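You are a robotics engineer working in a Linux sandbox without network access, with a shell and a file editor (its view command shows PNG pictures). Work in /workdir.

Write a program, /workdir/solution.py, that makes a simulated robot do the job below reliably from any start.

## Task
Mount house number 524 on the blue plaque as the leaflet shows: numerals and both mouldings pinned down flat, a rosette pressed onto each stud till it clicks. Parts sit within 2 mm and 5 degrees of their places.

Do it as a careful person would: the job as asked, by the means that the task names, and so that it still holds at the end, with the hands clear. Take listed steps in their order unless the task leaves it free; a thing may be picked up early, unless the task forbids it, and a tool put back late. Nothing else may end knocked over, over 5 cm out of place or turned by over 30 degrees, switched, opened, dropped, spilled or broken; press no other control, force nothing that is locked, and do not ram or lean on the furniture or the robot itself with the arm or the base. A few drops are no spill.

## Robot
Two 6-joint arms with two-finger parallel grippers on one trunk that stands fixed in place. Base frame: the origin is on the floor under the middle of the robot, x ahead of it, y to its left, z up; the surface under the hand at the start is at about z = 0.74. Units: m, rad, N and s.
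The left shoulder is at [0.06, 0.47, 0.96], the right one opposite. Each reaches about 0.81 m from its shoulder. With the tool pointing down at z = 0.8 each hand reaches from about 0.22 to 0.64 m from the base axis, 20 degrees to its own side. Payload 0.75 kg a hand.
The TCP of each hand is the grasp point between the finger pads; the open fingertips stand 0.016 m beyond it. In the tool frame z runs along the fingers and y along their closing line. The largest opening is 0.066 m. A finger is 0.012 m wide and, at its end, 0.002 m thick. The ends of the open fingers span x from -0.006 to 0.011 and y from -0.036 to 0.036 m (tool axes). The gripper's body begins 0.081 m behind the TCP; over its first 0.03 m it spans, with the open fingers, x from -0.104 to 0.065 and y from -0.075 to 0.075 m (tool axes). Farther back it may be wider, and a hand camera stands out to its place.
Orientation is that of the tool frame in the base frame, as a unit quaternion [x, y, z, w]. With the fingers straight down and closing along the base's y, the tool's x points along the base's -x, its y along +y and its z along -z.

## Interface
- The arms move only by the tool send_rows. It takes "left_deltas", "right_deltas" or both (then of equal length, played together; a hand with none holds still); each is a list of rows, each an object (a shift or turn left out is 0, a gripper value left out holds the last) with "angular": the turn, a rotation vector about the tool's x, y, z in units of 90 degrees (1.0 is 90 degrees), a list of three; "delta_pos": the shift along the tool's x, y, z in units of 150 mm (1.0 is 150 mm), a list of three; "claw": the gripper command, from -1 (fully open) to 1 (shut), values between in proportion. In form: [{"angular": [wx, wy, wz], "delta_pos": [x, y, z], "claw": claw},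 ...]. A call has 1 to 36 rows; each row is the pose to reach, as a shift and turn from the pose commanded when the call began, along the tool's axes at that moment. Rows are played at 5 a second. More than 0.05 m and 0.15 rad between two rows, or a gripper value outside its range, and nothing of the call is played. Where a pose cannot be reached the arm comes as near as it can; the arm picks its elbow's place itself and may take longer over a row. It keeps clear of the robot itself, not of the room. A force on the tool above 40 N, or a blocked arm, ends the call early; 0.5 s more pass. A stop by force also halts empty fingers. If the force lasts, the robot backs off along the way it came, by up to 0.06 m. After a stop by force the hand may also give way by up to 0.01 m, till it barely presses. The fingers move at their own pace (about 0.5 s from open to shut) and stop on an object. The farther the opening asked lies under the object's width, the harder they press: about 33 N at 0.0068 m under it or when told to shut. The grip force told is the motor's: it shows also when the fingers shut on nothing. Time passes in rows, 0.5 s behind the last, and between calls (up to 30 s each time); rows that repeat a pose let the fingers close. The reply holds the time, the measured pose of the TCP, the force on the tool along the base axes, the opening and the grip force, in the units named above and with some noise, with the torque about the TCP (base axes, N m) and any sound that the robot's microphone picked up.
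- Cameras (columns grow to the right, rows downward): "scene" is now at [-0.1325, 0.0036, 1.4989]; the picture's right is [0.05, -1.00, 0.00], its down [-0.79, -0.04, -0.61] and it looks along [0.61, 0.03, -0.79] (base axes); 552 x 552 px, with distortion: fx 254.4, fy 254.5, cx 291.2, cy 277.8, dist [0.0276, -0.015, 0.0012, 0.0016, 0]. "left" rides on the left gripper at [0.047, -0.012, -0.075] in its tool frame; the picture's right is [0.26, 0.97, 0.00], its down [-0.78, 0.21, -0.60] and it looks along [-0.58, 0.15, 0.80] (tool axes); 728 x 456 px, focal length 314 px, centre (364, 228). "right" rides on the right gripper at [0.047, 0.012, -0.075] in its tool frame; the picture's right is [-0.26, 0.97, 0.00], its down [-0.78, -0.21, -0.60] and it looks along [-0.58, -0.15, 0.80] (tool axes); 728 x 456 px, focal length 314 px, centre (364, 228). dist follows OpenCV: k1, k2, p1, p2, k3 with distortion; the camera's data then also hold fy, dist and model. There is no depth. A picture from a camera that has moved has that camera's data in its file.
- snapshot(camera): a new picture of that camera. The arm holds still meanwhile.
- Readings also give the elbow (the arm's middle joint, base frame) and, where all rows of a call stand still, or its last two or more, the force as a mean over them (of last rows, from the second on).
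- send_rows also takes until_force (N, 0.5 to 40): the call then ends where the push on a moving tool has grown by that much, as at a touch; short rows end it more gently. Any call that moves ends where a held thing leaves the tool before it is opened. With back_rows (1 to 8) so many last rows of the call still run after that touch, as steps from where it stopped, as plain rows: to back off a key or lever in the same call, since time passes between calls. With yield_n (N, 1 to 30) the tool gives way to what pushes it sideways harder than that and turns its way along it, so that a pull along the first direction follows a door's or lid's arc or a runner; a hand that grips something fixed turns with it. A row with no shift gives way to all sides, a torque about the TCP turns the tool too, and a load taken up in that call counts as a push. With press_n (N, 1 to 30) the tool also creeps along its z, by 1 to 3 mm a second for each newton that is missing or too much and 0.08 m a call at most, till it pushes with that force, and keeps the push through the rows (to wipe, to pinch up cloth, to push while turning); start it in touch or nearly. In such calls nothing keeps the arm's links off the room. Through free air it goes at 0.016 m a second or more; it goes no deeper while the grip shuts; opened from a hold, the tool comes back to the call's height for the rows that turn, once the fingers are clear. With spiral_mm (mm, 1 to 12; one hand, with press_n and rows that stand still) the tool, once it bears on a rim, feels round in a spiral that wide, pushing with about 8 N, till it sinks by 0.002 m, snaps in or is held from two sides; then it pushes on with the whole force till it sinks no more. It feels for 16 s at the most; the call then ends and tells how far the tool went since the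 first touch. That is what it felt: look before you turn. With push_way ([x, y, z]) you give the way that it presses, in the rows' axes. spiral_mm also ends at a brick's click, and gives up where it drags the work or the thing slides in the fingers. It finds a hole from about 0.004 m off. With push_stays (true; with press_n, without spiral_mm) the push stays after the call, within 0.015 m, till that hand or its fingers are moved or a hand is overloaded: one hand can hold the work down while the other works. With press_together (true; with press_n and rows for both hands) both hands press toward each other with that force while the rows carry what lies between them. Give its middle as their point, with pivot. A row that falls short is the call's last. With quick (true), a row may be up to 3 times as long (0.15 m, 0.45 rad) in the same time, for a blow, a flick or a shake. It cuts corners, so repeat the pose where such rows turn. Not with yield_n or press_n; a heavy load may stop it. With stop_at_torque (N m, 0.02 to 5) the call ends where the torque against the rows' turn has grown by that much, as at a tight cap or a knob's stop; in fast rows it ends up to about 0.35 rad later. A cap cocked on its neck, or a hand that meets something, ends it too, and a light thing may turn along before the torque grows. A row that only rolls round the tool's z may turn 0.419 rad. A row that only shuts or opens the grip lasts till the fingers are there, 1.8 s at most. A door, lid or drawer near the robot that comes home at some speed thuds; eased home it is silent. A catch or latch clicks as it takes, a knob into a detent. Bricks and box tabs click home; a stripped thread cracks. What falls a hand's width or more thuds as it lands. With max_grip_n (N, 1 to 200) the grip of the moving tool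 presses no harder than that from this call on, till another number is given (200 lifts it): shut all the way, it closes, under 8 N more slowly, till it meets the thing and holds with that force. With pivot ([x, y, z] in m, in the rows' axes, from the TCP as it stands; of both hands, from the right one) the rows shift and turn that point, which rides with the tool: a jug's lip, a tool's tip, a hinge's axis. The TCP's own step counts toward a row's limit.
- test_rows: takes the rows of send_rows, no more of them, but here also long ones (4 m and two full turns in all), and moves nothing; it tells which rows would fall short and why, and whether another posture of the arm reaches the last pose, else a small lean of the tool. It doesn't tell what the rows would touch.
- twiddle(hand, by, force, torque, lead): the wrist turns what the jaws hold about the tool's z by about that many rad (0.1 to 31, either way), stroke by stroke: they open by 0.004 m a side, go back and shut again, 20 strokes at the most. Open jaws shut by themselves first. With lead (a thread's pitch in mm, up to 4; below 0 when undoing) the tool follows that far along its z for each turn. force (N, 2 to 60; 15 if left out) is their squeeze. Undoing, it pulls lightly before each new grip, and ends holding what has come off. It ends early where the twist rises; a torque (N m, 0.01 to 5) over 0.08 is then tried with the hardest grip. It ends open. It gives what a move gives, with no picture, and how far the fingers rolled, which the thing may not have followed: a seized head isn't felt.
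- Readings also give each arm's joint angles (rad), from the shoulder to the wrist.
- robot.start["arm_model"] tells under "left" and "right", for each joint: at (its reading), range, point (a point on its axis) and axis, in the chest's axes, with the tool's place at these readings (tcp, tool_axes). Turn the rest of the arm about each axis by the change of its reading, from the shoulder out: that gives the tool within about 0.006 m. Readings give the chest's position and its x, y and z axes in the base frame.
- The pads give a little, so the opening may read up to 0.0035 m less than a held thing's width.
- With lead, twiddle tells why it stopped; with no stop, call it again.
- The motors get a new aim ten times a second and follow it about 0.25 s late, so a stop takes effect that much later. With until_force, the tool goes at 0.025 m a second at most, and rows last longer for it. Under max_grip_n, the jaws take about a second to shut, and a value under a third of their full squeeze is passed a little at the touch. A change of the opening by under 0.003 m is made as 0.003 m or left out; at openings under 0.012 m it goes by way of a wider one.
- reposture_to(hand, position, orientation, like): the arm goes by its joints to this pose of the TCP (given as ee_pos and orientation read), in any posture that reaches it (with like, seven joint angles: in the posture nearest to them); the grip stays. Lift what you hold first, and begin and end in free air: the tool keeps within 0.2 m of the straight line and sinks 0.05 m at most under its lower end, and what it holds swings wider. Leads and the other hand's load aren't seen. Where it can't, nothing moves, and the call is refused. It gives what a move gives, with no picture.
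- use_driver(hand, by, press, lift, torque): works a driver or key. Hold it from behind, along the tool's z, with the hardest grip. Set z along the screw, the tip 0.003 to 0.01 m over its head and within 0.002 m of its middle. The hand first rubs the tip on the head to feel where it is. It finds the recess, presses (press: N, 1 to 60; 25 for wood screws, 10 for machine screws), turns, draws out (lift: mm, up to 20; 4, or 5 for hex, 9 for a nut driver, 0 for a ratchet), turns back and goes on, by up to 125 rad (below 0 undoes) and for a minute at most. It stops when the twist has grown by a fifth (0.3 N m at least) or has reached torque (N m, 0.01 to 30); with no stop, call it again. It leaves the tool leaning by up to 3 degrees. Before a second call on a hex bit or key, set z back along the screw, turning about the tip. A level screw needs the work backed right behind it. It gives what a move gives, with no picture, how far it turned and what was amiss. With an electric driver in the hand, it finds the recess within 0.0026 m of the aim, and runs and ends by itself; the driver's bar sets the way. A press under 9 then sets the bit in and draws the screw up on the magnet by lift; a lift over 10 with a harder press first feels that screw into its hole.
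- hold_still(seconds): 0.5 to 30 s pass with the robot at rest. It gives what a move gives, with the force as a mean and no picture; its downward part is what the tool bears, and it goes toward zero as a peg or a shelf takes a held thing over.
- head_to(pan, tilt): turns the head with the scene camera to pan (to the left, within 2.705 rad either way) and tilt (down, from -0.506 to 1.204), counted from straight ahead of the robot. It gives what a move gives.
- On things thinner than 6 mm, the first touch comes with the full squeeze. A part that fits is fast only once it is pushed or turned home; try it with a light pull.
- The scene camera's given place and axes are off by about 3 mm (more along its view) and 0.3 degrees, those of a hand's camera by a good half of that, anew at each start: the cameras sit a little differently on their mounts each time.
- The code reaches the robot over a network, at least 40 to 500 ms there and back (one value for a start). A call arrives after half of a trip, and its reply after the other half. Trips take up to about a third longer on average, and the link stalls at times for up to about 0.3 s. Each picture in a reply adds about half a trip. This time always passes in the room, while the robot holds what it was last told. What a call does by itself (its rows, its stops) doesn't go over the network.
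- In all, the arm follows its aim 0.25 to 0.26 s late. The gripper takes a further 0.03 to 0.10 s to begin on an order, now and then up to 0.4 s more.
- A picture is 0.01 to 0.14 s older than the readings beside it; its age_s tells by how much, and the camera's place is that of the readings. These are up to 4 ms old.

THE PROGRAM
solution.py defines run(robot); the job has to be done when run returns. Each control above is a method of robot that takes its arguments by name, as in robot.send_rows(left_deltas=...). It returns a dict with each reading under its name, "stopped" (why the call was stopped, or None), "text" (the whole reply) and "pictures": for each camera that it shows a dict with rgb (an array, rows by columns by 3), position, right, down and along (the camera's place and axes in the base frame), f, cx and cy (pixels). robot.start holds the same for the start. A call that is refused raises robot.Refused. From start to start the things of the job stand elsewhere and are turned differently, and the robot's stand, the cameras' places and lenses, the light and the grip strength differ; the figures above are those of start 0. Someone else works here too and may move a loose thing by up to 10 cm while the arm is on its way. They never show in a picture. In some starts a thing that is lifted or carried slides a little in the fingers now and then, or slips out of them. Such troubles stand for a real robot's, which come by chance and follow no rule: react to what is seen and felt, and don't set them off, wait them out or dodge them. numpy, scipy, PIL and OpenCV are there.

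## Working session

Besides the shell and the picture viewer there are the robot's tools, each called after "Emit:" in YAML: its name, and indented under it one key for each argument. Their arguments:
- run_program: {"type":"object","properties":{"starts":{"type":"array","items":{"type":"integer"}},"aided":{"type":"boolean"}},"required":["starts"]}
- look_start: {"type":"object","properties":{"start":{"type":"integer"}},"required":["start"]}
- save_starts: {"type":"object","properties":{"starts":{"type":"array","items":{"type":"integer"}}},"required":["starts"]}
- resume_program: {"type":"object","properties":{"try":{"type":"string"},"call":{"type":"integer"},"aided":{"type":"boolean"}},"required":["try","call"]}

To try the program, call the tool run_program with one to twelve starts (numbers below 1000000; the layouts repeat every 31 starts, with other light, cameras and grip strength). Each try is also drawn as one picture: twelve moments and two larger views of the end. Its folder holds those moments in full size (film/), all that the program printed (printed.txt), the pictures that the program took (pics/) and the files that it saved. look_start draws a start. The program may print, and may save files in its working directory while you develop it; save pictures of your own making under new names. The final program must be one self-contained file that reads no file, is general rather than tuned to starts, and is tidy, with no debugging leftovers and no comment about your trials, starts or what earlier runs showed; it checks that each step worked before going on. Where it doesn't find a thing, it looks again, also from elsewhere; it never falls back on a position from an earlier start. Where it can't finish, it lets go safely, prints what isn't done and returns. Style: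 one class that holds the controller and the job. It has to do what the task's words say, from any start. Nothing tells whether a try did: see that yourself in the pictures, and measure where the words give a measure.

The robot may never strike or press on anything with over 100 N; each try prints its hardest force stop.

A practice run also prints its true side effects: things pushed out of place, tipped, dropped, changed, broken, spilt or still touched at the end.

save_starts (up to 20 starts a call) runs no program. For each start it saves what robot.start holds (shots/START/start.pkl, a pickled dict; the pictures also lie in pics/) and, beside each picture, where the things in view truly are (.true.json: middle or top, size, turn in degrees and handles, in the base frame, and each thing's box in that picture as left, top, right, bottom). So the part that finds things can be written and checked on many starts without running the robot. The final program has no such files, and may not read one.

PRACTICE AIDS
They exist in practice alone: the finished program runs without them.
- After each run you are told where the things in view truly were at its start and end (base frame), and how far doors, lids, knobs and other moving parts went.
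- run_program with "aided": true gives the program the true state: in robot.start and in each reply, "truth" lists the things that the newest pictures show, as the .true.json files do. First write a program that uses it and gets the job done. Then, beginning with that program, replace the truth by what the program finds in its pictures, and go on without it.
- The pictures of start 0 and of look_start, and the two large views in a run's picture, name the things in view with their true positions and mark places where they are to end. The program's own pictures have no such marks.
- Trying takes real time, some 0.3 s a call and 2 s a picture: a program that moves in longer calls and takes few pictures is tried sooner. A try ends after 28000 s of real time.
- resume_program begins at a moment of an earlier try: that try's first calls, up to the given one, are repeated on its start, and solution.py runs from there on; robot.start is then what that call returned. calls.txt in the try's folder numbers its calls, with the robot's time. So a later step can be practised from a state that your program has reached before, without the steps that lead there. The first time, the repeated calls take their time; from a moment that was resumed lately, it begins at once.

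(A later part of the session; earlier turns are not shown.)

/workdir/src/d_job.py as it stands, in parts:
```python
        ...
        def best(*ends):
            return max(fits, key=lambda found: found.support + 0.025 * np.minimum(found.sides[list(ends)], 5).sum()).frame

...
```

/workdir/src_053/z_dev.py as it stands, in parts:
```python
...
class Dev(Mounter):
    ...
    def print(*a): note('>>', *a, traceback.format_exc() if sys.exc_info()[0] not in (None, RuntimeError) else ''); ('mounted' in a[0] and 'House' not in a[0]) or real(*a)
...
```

```bash
cd /workdir; mkdir -p src_056; cp src/* src_056/; cp solution.py src_056/solution_final.txt; ls runs/056_start165; grep -n -i "40 N\|snap" runs/056_start165/calls.txt | grep -v snapshot | head; sed -n 1,5p runs/056_start165/calls.txt; cat tmp/fin.py; grep -n "seat=\|STUDS *=\|SEATS\|LEAFLET" src/a_head.py src/b_arm.py | head
```

```text
calls.txt
film
film.png
pics
printed.txt
solution.py
1 0.9 s reposture_to
2 5.7 s send_rows
3 6.6 s reposture_to
4 10.3 s send_rows
5 10.5 s snapshot
import sys,glob,os,cv2,numpy as np
ims=[]
for d in sys.argv[1:]:
    for dd in sorted(glob.glob('/workdir/runs/'+d)):
        fs=sorted([f for f in glob.glob(dd+'/pics/*.png') if 'scene' not in f],key=lambda f:int(os.path.basename(f).split('_')[0]))
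        im=cv2.imread(fs[-1])[::-1,::-1].copy(); cv2.putText(im,os.path.basename(dd),(8,22),0,.7,(0,0,255),2); ims.append(im)
if len(ims)%2: ims.append(0*ims[0])
cv2.imwrite('/workdir/tmp/m.png',np.vstack([np.hstack(ims[i:i+2]) for i in range(0,len(ims),2)]))
src/a_head.py:205:STUDS = at_height(rectangle(140, 46), 0) * MM
src/b_arm.py:12:        self.steps = [SimpleNamespace(name=name, part=part, seat=pose(np.array(place) * MM), arm=self.arms[part.hand],
```

```bash
cd /workdir; sed -n 5,16p src/b_arm.py; grep -n "numeral 5" -B3 -A10 src/a_head.py; python3 tmp/fin.py 056_start165 056_start166 056_start171 056_start167; python3 - <<'EOF'
import glob,os
for s in (165,):
    L=open(f'runs/056_start{s}/calls.txt').read().splitlines()
    print('\n'.join(l for l in L if len(l.split())>4))
EOF
```

```text
        self.robot = robot
        self.troubles = (RuntimeError, ValueError, cv2.error, robot.Refused)
        self.now = robot.start
        self.arms = {hand: self.describe_arm(hand) for hand in ("left", "right")}
        # Ten error terms for each arm, then the plaque's x, y and yaw, with their covariance.
        self.state = np.zeros(23)
        self.spread = np.diag(np.r_[[0.05] * 6, [0.03] * 4, [0.05] * 6, [0.03] * 4, 1, 1, 1] ** 2)
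        self.steps = [SimpleNamespace(name=name, part=part, seat=pose(np.array(place) * MM), arm=self.arms[part.hand],
                                      delivered=False, done=False, found=None, last_seen=None, fallen=False, setbacks=0)
                      for name, part, place in STEPS]
        self.trays = {}
        self.missed_grips = []
289-    loose=((2, 0.7, 2), (0.5, 3, 0.5)), rocking=(0.5, 0.5, 1), entry=5.5 * MM, snaps=True)
290-
291-# The leaflet's steps, in its order: name, part, and its place on the plaque in millimetres.
292:STEPS = [("numeral 5", FIVE, (-70, 0, 10.9)), ("numeral 2", TWO, (0, 0, 10.9)), ("numeral 4", FOUR, (70, 0, 10.9)),
293-         ("upper moulding", MOULDING, (0, 51, 10.9)), ("lower moulding", MOULDING, (0, -51, 10.9)),
294-         ("upper left rosette", ROSETTE, (-140, 46, 12)), ("upper right rosette", ROSETTE, (140, 46, 12)),
295-         ("lower left rosette", ROSETTE, (-140, -46, 12)), ("lower right rosette", ROSETTE, (140, -46, 12))]
296-FEELERS = np.array([(0, 0), (0, 0), (0, 0), (1.5, 0), (-1.5, 0), (0, 1.5), (0, -1.5), (3, 0), (-3, 0)]) * MM
297-
298-
```

View /workdir/tmp/m.png

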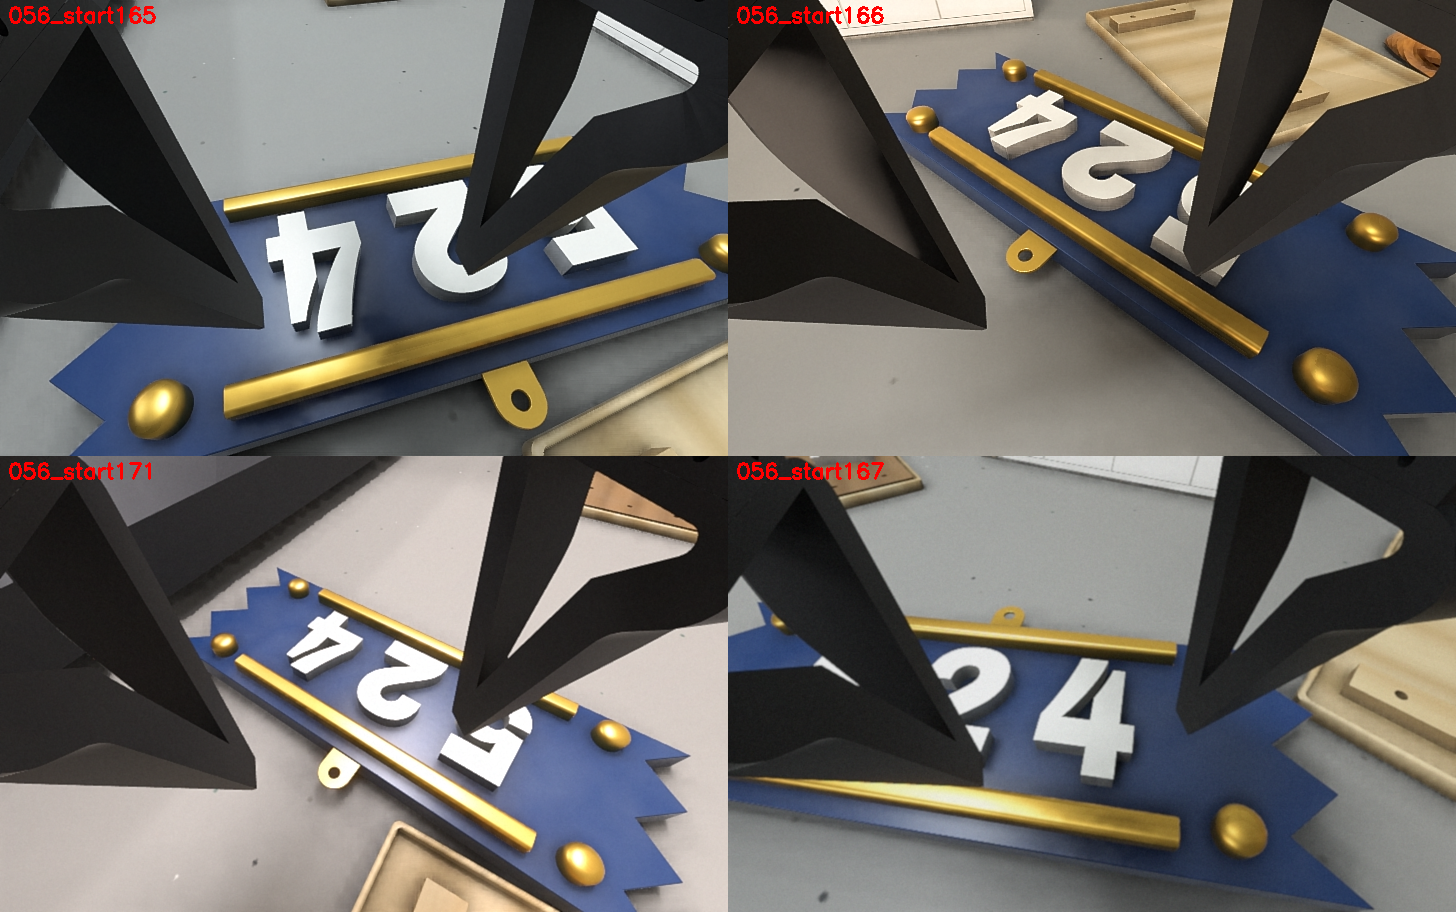

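```bash
cd /workdir; cat > tmp/chk56.py <<'EOF'
import numpy as np
E={161:(310,-74,88,[(319,-144),(322,-74),(324,-5),(373,-76),(271,-72),(270,-212),(362,-216),(281,67),(373,64)]),
162:(407,-95,-146,[(458,-45),(400,-85),(343,-125),(372,-43),(429,-127),(311,-202),(259,-126),(542,-44),(490,32)]),
163:(349,-41,112,[(386,-101),(360,-36),(333,29),(407,-17),(313,-56),(370,-183),(455,-148),(264,76),(349,111)]),
164:(371,-83,-99,[(370,-12),(359,-81),(349,-150),(309,-73),(410,-88),(292,-212),(383,-226),(336,65),(427,50)]),
165:(412,-118,179,[(482,-107),(412,-106),(342,-106),(412,-55),(411,-157),(271,-150),(272,-58),(551,-154),(552,-62)]),
166:(403,-91,37,[(353,-142),(410,-101),(466,-59),(379,-60),(440,-141),(325,-221),(270,-147),(549,-54)]),
167:(370,-88,-68,[(333,-27),(359,-92),(385,-157),(312,-111),(407,-73),(369,-239),(454,-205),(350,55),(264,21)]),
168:(418,-174,-158,[(479,-137),(413,-163),(349,-188),(395,-115),(433,-210),(300,-257),(266,-172),(561,-154),(526,-68)]),
169:(378,-84,-66,[(339,-25),(367,-89),(396,-152),(414,-68),(321,-109),(382,-235),(466,-198),(268,21),(352,58)]),
170:(344,-73,-90,[(333,-3),(332,-73),(332,-143),(282,-73),(384,-73),(286,-213),(378,-214),(287,67),(379,66)]),
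171:(400,-97,175,[(471,-91),(401,-85),(331,-79),(405,-34),(397,-136),(258,-119),(265,-27),(536,-143)]),
172:(350,-95,119,[(394,-150),(361,-89),(327,-27),(405,-64),(316,-113),(388,-234),(469,-189),(252,11),(333,56)])}
S=np.array([-70,0,70,51j,-51j,-140+46j,140+46j,-140-46j,140-46j])
for k,(x,y,a,P) in E.items():
    P=np.array([complex(*p) for p in P]); best=None
    for da in np.linspace(-.5,.5,11):
        L=(P-complex(x,y))*np.exp(-1j*np.radians(a+da))+11.5j
        idx=np.abs(L[:,None]-S).argmin(1); e=np.abs(L-S[idx])
        if best is None or e.max()<best[0]: best=(e.max(),list(idx[:3]),len(set(idx)))
    print(k,round(best[0],1),best[1:])
EOF
python3 tmp/chk56.py; sed -n 225,300p runs/056_start165/calls.txt | awk '{printf "%s:%s:%s  ",$1,$2,substr($4,1,4)}'; echo; ls runs/056_start165/film; grep -n "def follow" -A32 src/b_arm.py
```

```text
161 0.7 ([np.int64(0), np.int64(1), np.int64(2)], 9)
162 0.9 ([np.int64(0), np.int64(1), np.int64(2)], 9)
163 0.9 ([np.int64(0), np.int64(1), np.int64(2)], 9)
164 1.0 ([np.int64(0), np.int64(1), np.int64(2)], 9)
165 1.0 ([np.int64(0), np.int64(1), np.int64(2)], 9)
166 0.8 ([np.int64(0), np.int64(1), np.int64(2)], 8)
167 0.7 ([np.int64(0), np.int64(1), np.int64(2)], 9)
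168 1.2 ([np.int64(0), np.int64(1), np.int64(2)], 9)
169 0.7 ([np.int64(0), np.int64(1), np.int64(2)], 9)
170 0.9 ([np.int64(0), np.int64(1), np.int64(2)], 9)
171 0.9 ([np.int64(0), np.int64(1), np.int64(2)], 8)
172 1.4 ([np.int64(0), np.int64(1), np.int64(2)], 9)
225:435.6:send  226:437.4:send  227:437.6:snap  228:440.1:send  229:442.7:send  230:444.4:send  231:446.5:send  232:447.6:send  233:449.2:send  234:452.0:send  235:455.7:send  236:455.9:snap  237:463.6:send  238:469.3:send  239:471.3:send  240:471.5:snap  241:474.1:send  242:476.8:send  243:478.5:send  244:480.7:send  245:481.7:send  246:483.4:send  247:486.2:send  248:489.6:send  249:489.8:snap  250:498.0:send  251:501.7:send  252:504.0:send  253:504.3:snap  254:505.5:send  255:507.6:send  256:507.8:snap  257:510.9:send  258:512.2:send  259:513.9:send  260:516.6:send  261:516.8:snap  262:520.6:send  263:520.8:snap  264:523.8:send  265:526.1:send  266:526.4:snap  267:528.3:send  268:530.1:send  269:532.4:send  270:532.6:snap  271:534.3:send  272:536.5:send  273:536.7:snap  274:538.9:send  275:540.6:send  276:541.9:send  277:543.0:send  278:544.7:send  279:547.2:send  280:548.5:send  281:548.7:snap  282:550.9:send  283:553.8:send  284:556.1:send  285:557.4:send  286:558.7:send  287:560.0:send  288:561.3:send  289:562.6:send  290:565.2:send  291:567.5:send  292:567.7:snap  293:571.6:send  294:571.8:snap  295:574.4:send  296:576.7:send  297:576.9:snap  298:578.1:send  299:580.2:send  300:580.4:snap  
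00_0s.png
01_36s.png
02_61s.png
03_104s.png
04_135s.png
05_192s.png
06_246s.png
07_340s.png
08_420s.png
09_588s.png
10_688s.png
11_770s.png
189:    def follow(self, arm, path, ease=False, learn=False, opening=None, force=0.0):
190-        """Leads the joints along a path, each command ahead by the joint's play, and learns that play from where they stop.
191-
192-        With a force, the soft joints are also strained so that the tool bears straight down.
193-        """
194-        start = last = self.joints(arm)
195-        way, commands = np.zeros(6), []
196-        if ease:
197-            way = np.sign(path[-1] - start) * (np.abs(path[-1] - start) > SLIGHT)
198-            commands.append((arm.command + start - self.droop(arm, start) + way * arm.play) / 2)
199-        for q in path:
200-            going = np.abs(q - last) > SLIGHT
201-            way, last = np.where(going, np.sign(q - last), way), np.where(going, q, last)
202-            commands.append(q - self.droop(arm, q) + way * arm.play)
203-        strain = force * self.forward(arm, start)[1][2] / STIFFNESS
204-        if force:
205-            commands.insert(0, (arm.command + commands[0] + strain) / 2)
206-        self.send(arm, np.array(commands + commands[-1:]) - strain, opening)
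207-        if learn:
208-            miss = np.clip(path[-1] - self.joints(arm), -0.008, 0.008) * np.abs(way)
209-            arm.bias -= 0.15 * miss
210-            arm.play = np.maximum(arm.play + 0.06 * way * miss, 0)
211-
212-    def route(self, arm, q, goal, stride):
213-        """Joint angles that take the wrist straight to a goal and turn the tool about the upright, so that a load stays level."""
214-        end = self.posture(arm, goal)
215-        if end is None:
216-            raise RuntimeError("out of reach")
217-        start = self.true_tool(arm, q)
218-        by_joints = np.sign(arm.axes[0, 2]) * ((end - q)[0] - (end - q)[5])
219-        swing = by_joints + wrap(heading(goal) - heading(start) - by_joints)
220-        rest = twist(inverse(start) @ flat(0, 0, 0, -swing) @ goal)[3:]
221-        wrist = carry(start, WRIST)
```

```bash
cd /workdir; sed -n 290,335p runs/056_start165/calls.txt | awk '{printf "%s:%s:%s  ",$1,$2,substr($4,1,4)}'; echo; cat > tmp/sp.py <<'EOF'
import sys,glob,os,cv2,numpy as np
D='/workdir/runs/'+sys.argv[1]
calls=[l.split() for l in open(D+'/calls.txt')]; snaps=[int(c[0]) for c in calls if c[3]=='snapshot']
pics=dict(zip(snaps,sorted((p for p in glob.glob(D+'/pics/*.png') if not os.path.basename(p).startswith('000')),key=lambda f:int(os.path.basename(f).split('_')[0]))))
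ims=[]
for i in snaps:
    if int(sys.argv[2])<=i<=int(sys.argv[3]):
        im=cv2.resize(cv2.imread(pics[i])[::-1,::-1],(485,304)); cv2.putText(im,str(i),(8,22),0,.7,(0,0,255),2); ims.append(im)
while len(ims)%3: ims.append(0*ims[0])
cv2.imwrite('/workdir/tmp/m.png',np.vstack([np.hstack(ims[i:i+3]) for i in range(0,len(ims),3)]))
EOF
python3 tmp/sp.py 056_start165 260 312
```

```text
290:565.2:send  291:567.5:send  292:567.7:snap  293:571.6:send  294:571.8:snap  295:574.4:send  296:576.7:send  297:576.9:snap  298:578.1:send  299:580.2:send  300:580.4:snap  301:583.0:send  302:584.9:send  303:587.8:send  304:588.0:snap  305:590.8:send  306:592.1:send  307:592.3:snap  308:595.3:send  309:597.4:send  310:597.6:snap  311:599.8:send  312:601.1:send  313:602.4:send  314:604.1:send  315:606.9:send  316:608.0:send  317:608.1:snap  318:610.3:send  319:613.2:send  320:615.5:send  321:616.8:send  322:618.2:send  323:619.5:send  324:622.0:send  325:623.3:send  326:623.5:snap  327:625.9:send  328:626.1:snap  329:628.5:send  330:630.6:send  331:630.7:snap  332:633.4:send  333:634.9:send  334:637.0:send  335:637.2:snap  
```

View /workdir/tmp/m.png

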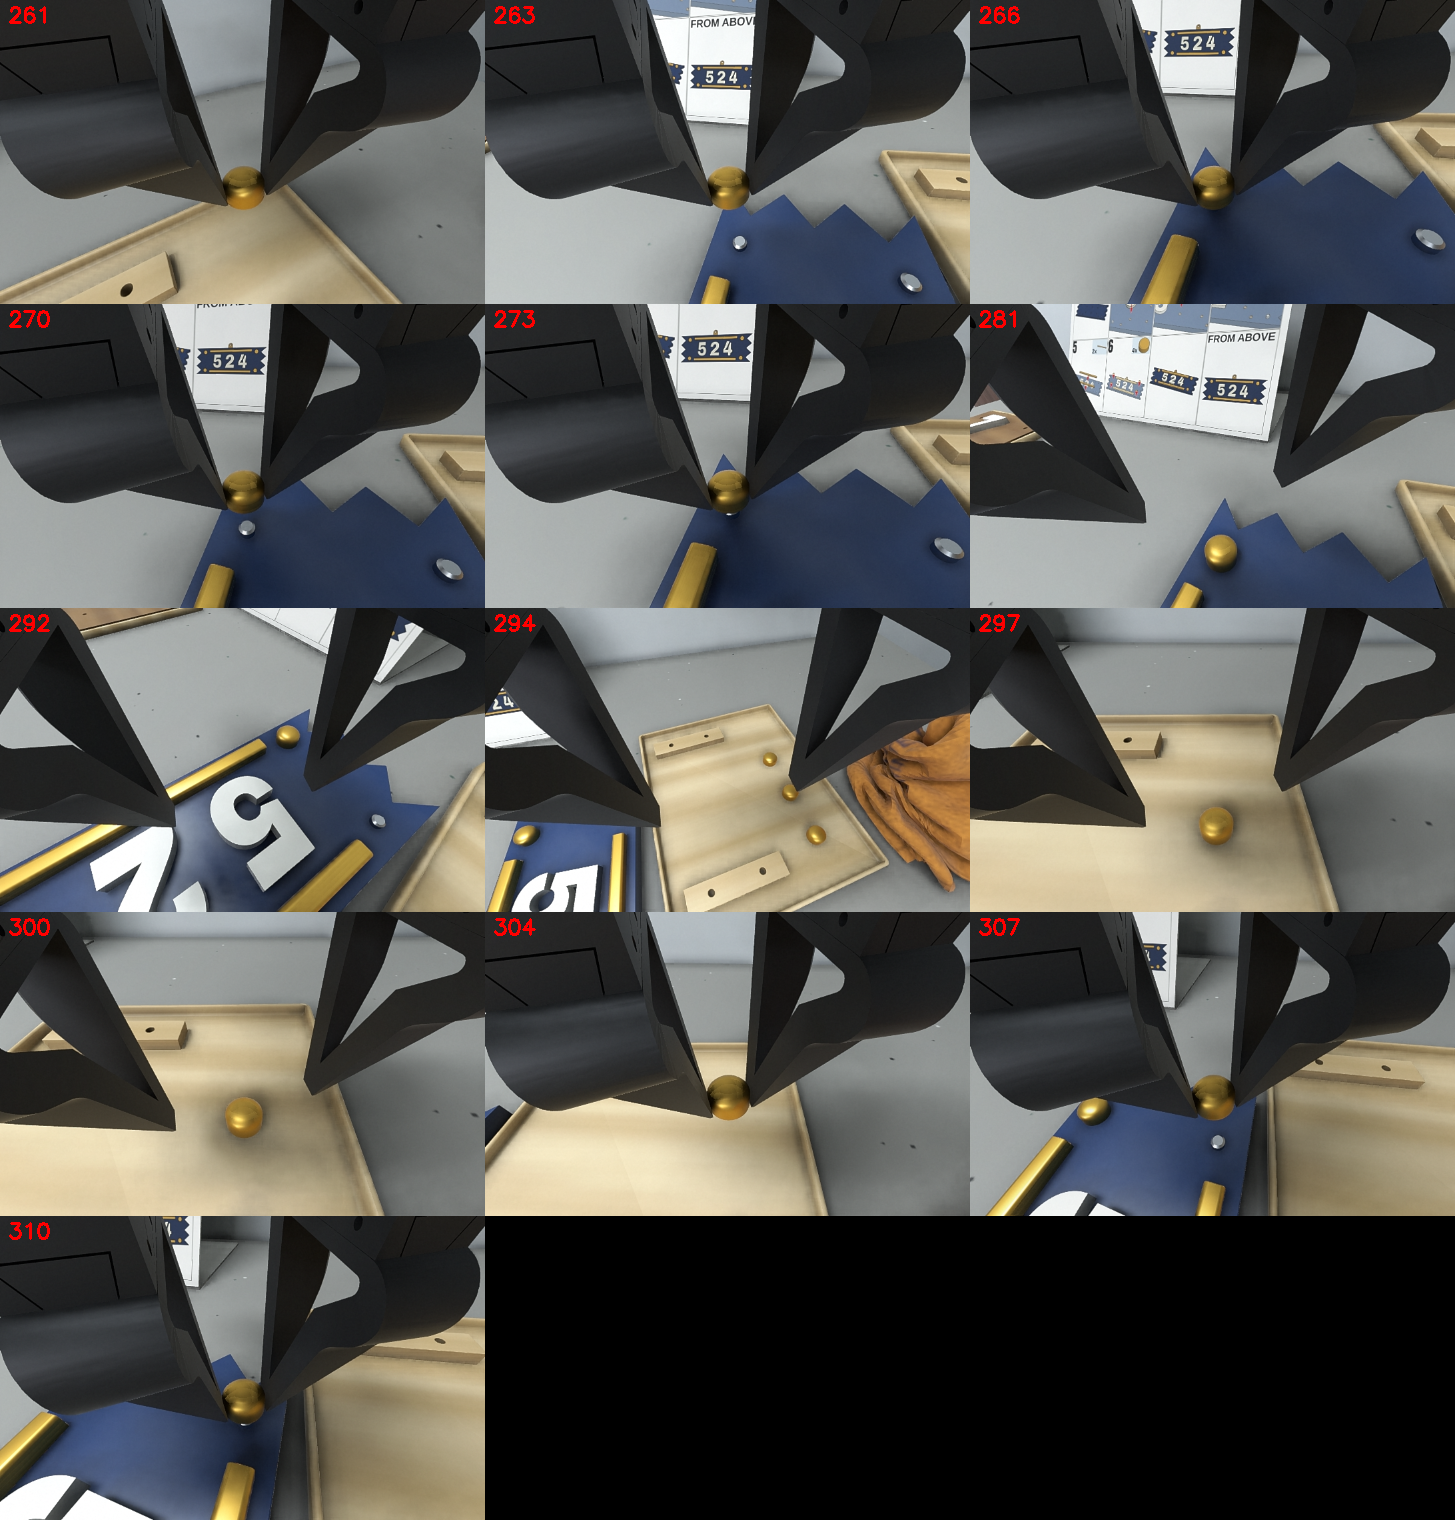

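```bash
cd /workdir; sed -n 195,261p runs/056_start165/calls.txt | awk '{printf "%s:%s:%s  ",$1,$2,substr($4,1,4)}'; echo; python3 tmp/sp.py 056_start165 196 260; sed -n 150,188p src/b_arm.py; sed -n 228,312p src/b_arm.py
```

```text
195:382.0:send  196:382.4:snap  197:385.1:send  198:385.3:snap  199:387.9:send  200:389.8:send  201:390.0:snap  202:391.9:send  203:393.5:send  204:395.1:send  205:395.3:snap  206:396.7:send  207:398.4:send  208:401.1:send  209:403.2:send  210:403.5:snap  211:406.4:send  212:406.5:snap  213:411.7:send  214:413.4:send  215:413.6:snap  216:416.0:send  217:418.3:send  218:419.2:send  219:420.4:send  220:422.2:send  221:424.9:send  222:425.8:repo  223:429.6:send  224:429.8:snap  225:435.6:send  226:437.4:send  227:437.6:snap  228:440.1:send  229:442.7:send  230:444.4:send  231:446.5:send  232:447.6:send  233:449.2:send  234:452.0:send  235:455.7:send  236:455.9:snap  237:463.6:send  238:469.3:send  239:471.3:send  240:471.5:snap  241:474.1:send  242:476.8:send  243:478.5:send  244:480.7:send  245:481.7:send  246:483.4:send  247:486.2:send  248:489.6:send  249:489.8:snap  250:498.0:send  251:501.7:send  252:504.0:send  253:504.3:snap  254:505.5:send  255:507.6:send  256:507.8:snap  257:510.9:send  258:512.2:send  259:513.9:send  260:516.6:send  261:516.8:snap  
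    # ------------------------------------------------------------------ motion

    def droop(self, arm, q):
        """The middle of the band in which friction holds each joint, as reading less command."""
        return arm.bias - np.array([0, 0.041, 0.029, 0, 0, 0]) * self.forward(arm, q)[1][2]

    def rows_needed(self, arm, start, end):
        step = self.pose_error(self.forward(arm, end)[0], self.forward(arm, start)[0])
        return 1 + int(max(np.linalg.norm(step[:3]) / 0.04, np.linalg.norm(step[3:]) / 0.13))

    def send(self, arm, commands, opening=None):
        """Plays joint commands as rows, with more rows put in where a step is too long for one."""
        arm.parked = False
        legs = zip([arm.command, *commands[:-1]], commands)
        commands = [q for start, end in legs for q in np.linspace(start, end, self.rows_needed(arm, start, end) + 1)[1:]]
        for first in range(0, len(commands), 26):
            origin, rows = inverse(self.forward(arm, arm.command)[0]), []
            for q in commands[first:first + 26]:
                step = twist(origin @ self.forward(arm, q)[0])
                rows.append({"delta_pos": (step[:3] / 0.15).tolist(), "angular": (step[3:] / (np.pi / 2)).tolist()})
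                if opening is not None:
                    rows[-1]["claw"] = float(np.clip(1 - 2 * opening / FULL_OPEN, -1, 1))
            self.now = self.robot.send_rows(**{arm.hand + "_deltas": rows})
            arm.command = np.array(q)
            heard = " ".join(line for line in self.now["text"].splitlines() if line.startswith("heard"))
            self.snapped = (self.snapped or "snap" in heard) and "pop" not in heard
            if self.now["stopped"] or "out of reach" in self.now["text"]:
                arm.command, arm.in_step = self.joints(arm), False
                raise RuntimeError(self.now["stopped"] or "a row was out of reach")

    def get_in_step(self, arm):
        """Gives the arm an absolute command, from which its rows can count again."""
        q = self.joints(arm)
        arm.command, arm.in_step = q - self.droop(arm, q), True
        frame = self.forward(arm, arm.command)[0]
        self.now = self.robot.reposture_to(
            hand=arm.hand, position=frame[:3, 3].tolist(), orientation=Rotation.from_matrix(frame[:3, :3]).as_quat().tolist(),
            like=list(self.now[arm.hand + "_joint angles"]))

            frame[:3, 3] += wrist + share * shift - carry(frame, WRIST)
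            frame[2, 3] = start[2, 3] + share * (goal[2, 3] - start[2, 3])
            path.append(self.posture(arm, frame, path[-1] if path else q))
            if path[-1] is None:
                count = int(np.ceil(max(np.abs(end - q).sum() / 0.08, count)))
                return list(np.linspace(q, end, count + 1)[1:])
        return path

    def move(self, arm, *goals, stride=0.025, **manner):
        """Takes the tool through true poses."""
        path = [self.joints(arm)]
        for goal in goals:
            path += self.route(arm, path[-1], goal, stride)
        self.follow(arm, path[1:], **manner)

    def creep(self, arm, goal, learn=True):
        """A short, slow move, which the sticky joints follow best."""
        self.move(arm, goal, stride=2.5 * MM, ease=True, learn=learn)

    def sink_to(self, arm, goal):
        """Where friction has stopped the tool above a pose, asks the joints for more than is missing."""
        if self.true_tool(arm)[2, 3] > goal[2, 3] + 1.5 * MM and self.push(arm) < TOUCH:
            q = self.joints(arm)
            self.follow(arm, [q + 1.6 * (self.route(arm, q, goal, 1.0)[-1] - q)], ease=True)

    def relax(self, arm):
        """Takes the tension out of the arm where it stands."""
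        self.follow(arm, [self.joints(arm)])

    def set_fingers(self, arm, opening):
        self.send(arm, [arm.command] * 4, opening)

    @staticmethod
    def tip_height(tool):
        return carry(tool, TIP)[2]

    def glide(self, arm, goal, stride=0.06, **manner):
        """Takes the tool to a true pose in free air, with each joint going its shortest way in steps of so many radians."""
        start, end = self.joints(arm), self.posture(arm, goal)
        if end is None:
            raise RuntimeError("out of reach")
        self.follow(arm, list(np.linspace(start, end, 2 + int(np.abs(end - start).max() / stride))[1:]), **manner)

    def rise(self, arm):
        """Lifts the hand straight up to cruising height, slowly at first. From beside the other hand, it backs away instead."""
        here = self.true_tool(arm)
        missing = CRUISE - self.tip_height(here)
        if arm.aloft:
            if np.linalg.norm((here - self.true_tool(self.partner(arm)))[:3, 3]) < 0.14:
                self.glide(arm, here @ pose((0, 0, -STAND_OFF)), 0.02, ease=True)
            self.glide(arm, self.parking(arm))
            arm.aloft = False
        elif missing > 0.012:
            start = self.joints(arm)
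            try:
                path = self.route(arm, start, raised(here, min(missing, 0.018)), 0.004)
                path += self.route(arm, path[-1], raised(here, missing), 0.015)
            except RuntimeError:
                path = list(np.linspace(start, start - [0, missing / 0.5, 0, 0, 0, 0], 8)[1:])
            self.follow(arm, path, ease=True)
        q = self.joints(arm)
        if not arm.in_step or np.any(np.abs(q - arm.command - self.droop(arm, q)) > arm.play + 0.025):
            self.get_in_step(arm)

    def travel(self, arm, goal):
        """Goes to a pose at cruising height or above, with the other arm out of the way."""
        self.park(self.partner(arm))
        self.fly(arm, goal)

    def fly(self, arm, goal):
        self.rise(arm)
        above = raised(goal, max(CRUISE - self.tip_height(goal), 0))
        self.move(arm, above, opening=None if arm.load else FULL_OPEN)
        if above[2, 3] > goal[2, 3] + 2 * MM:
            self.move(arm, goal, stride=0.006, ease=True, learn=True)

    @staticmethod
    def parking(arm):
        return pointing((0.38, 1.15 * arm.shoulder[1], TABLE + (0.11 if arm.load else 0.17)), 0)

    def park(self, arm):
        if not arm.parked:
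            self.fly(arm, self.parking(arm))
            arm.parked = True
```

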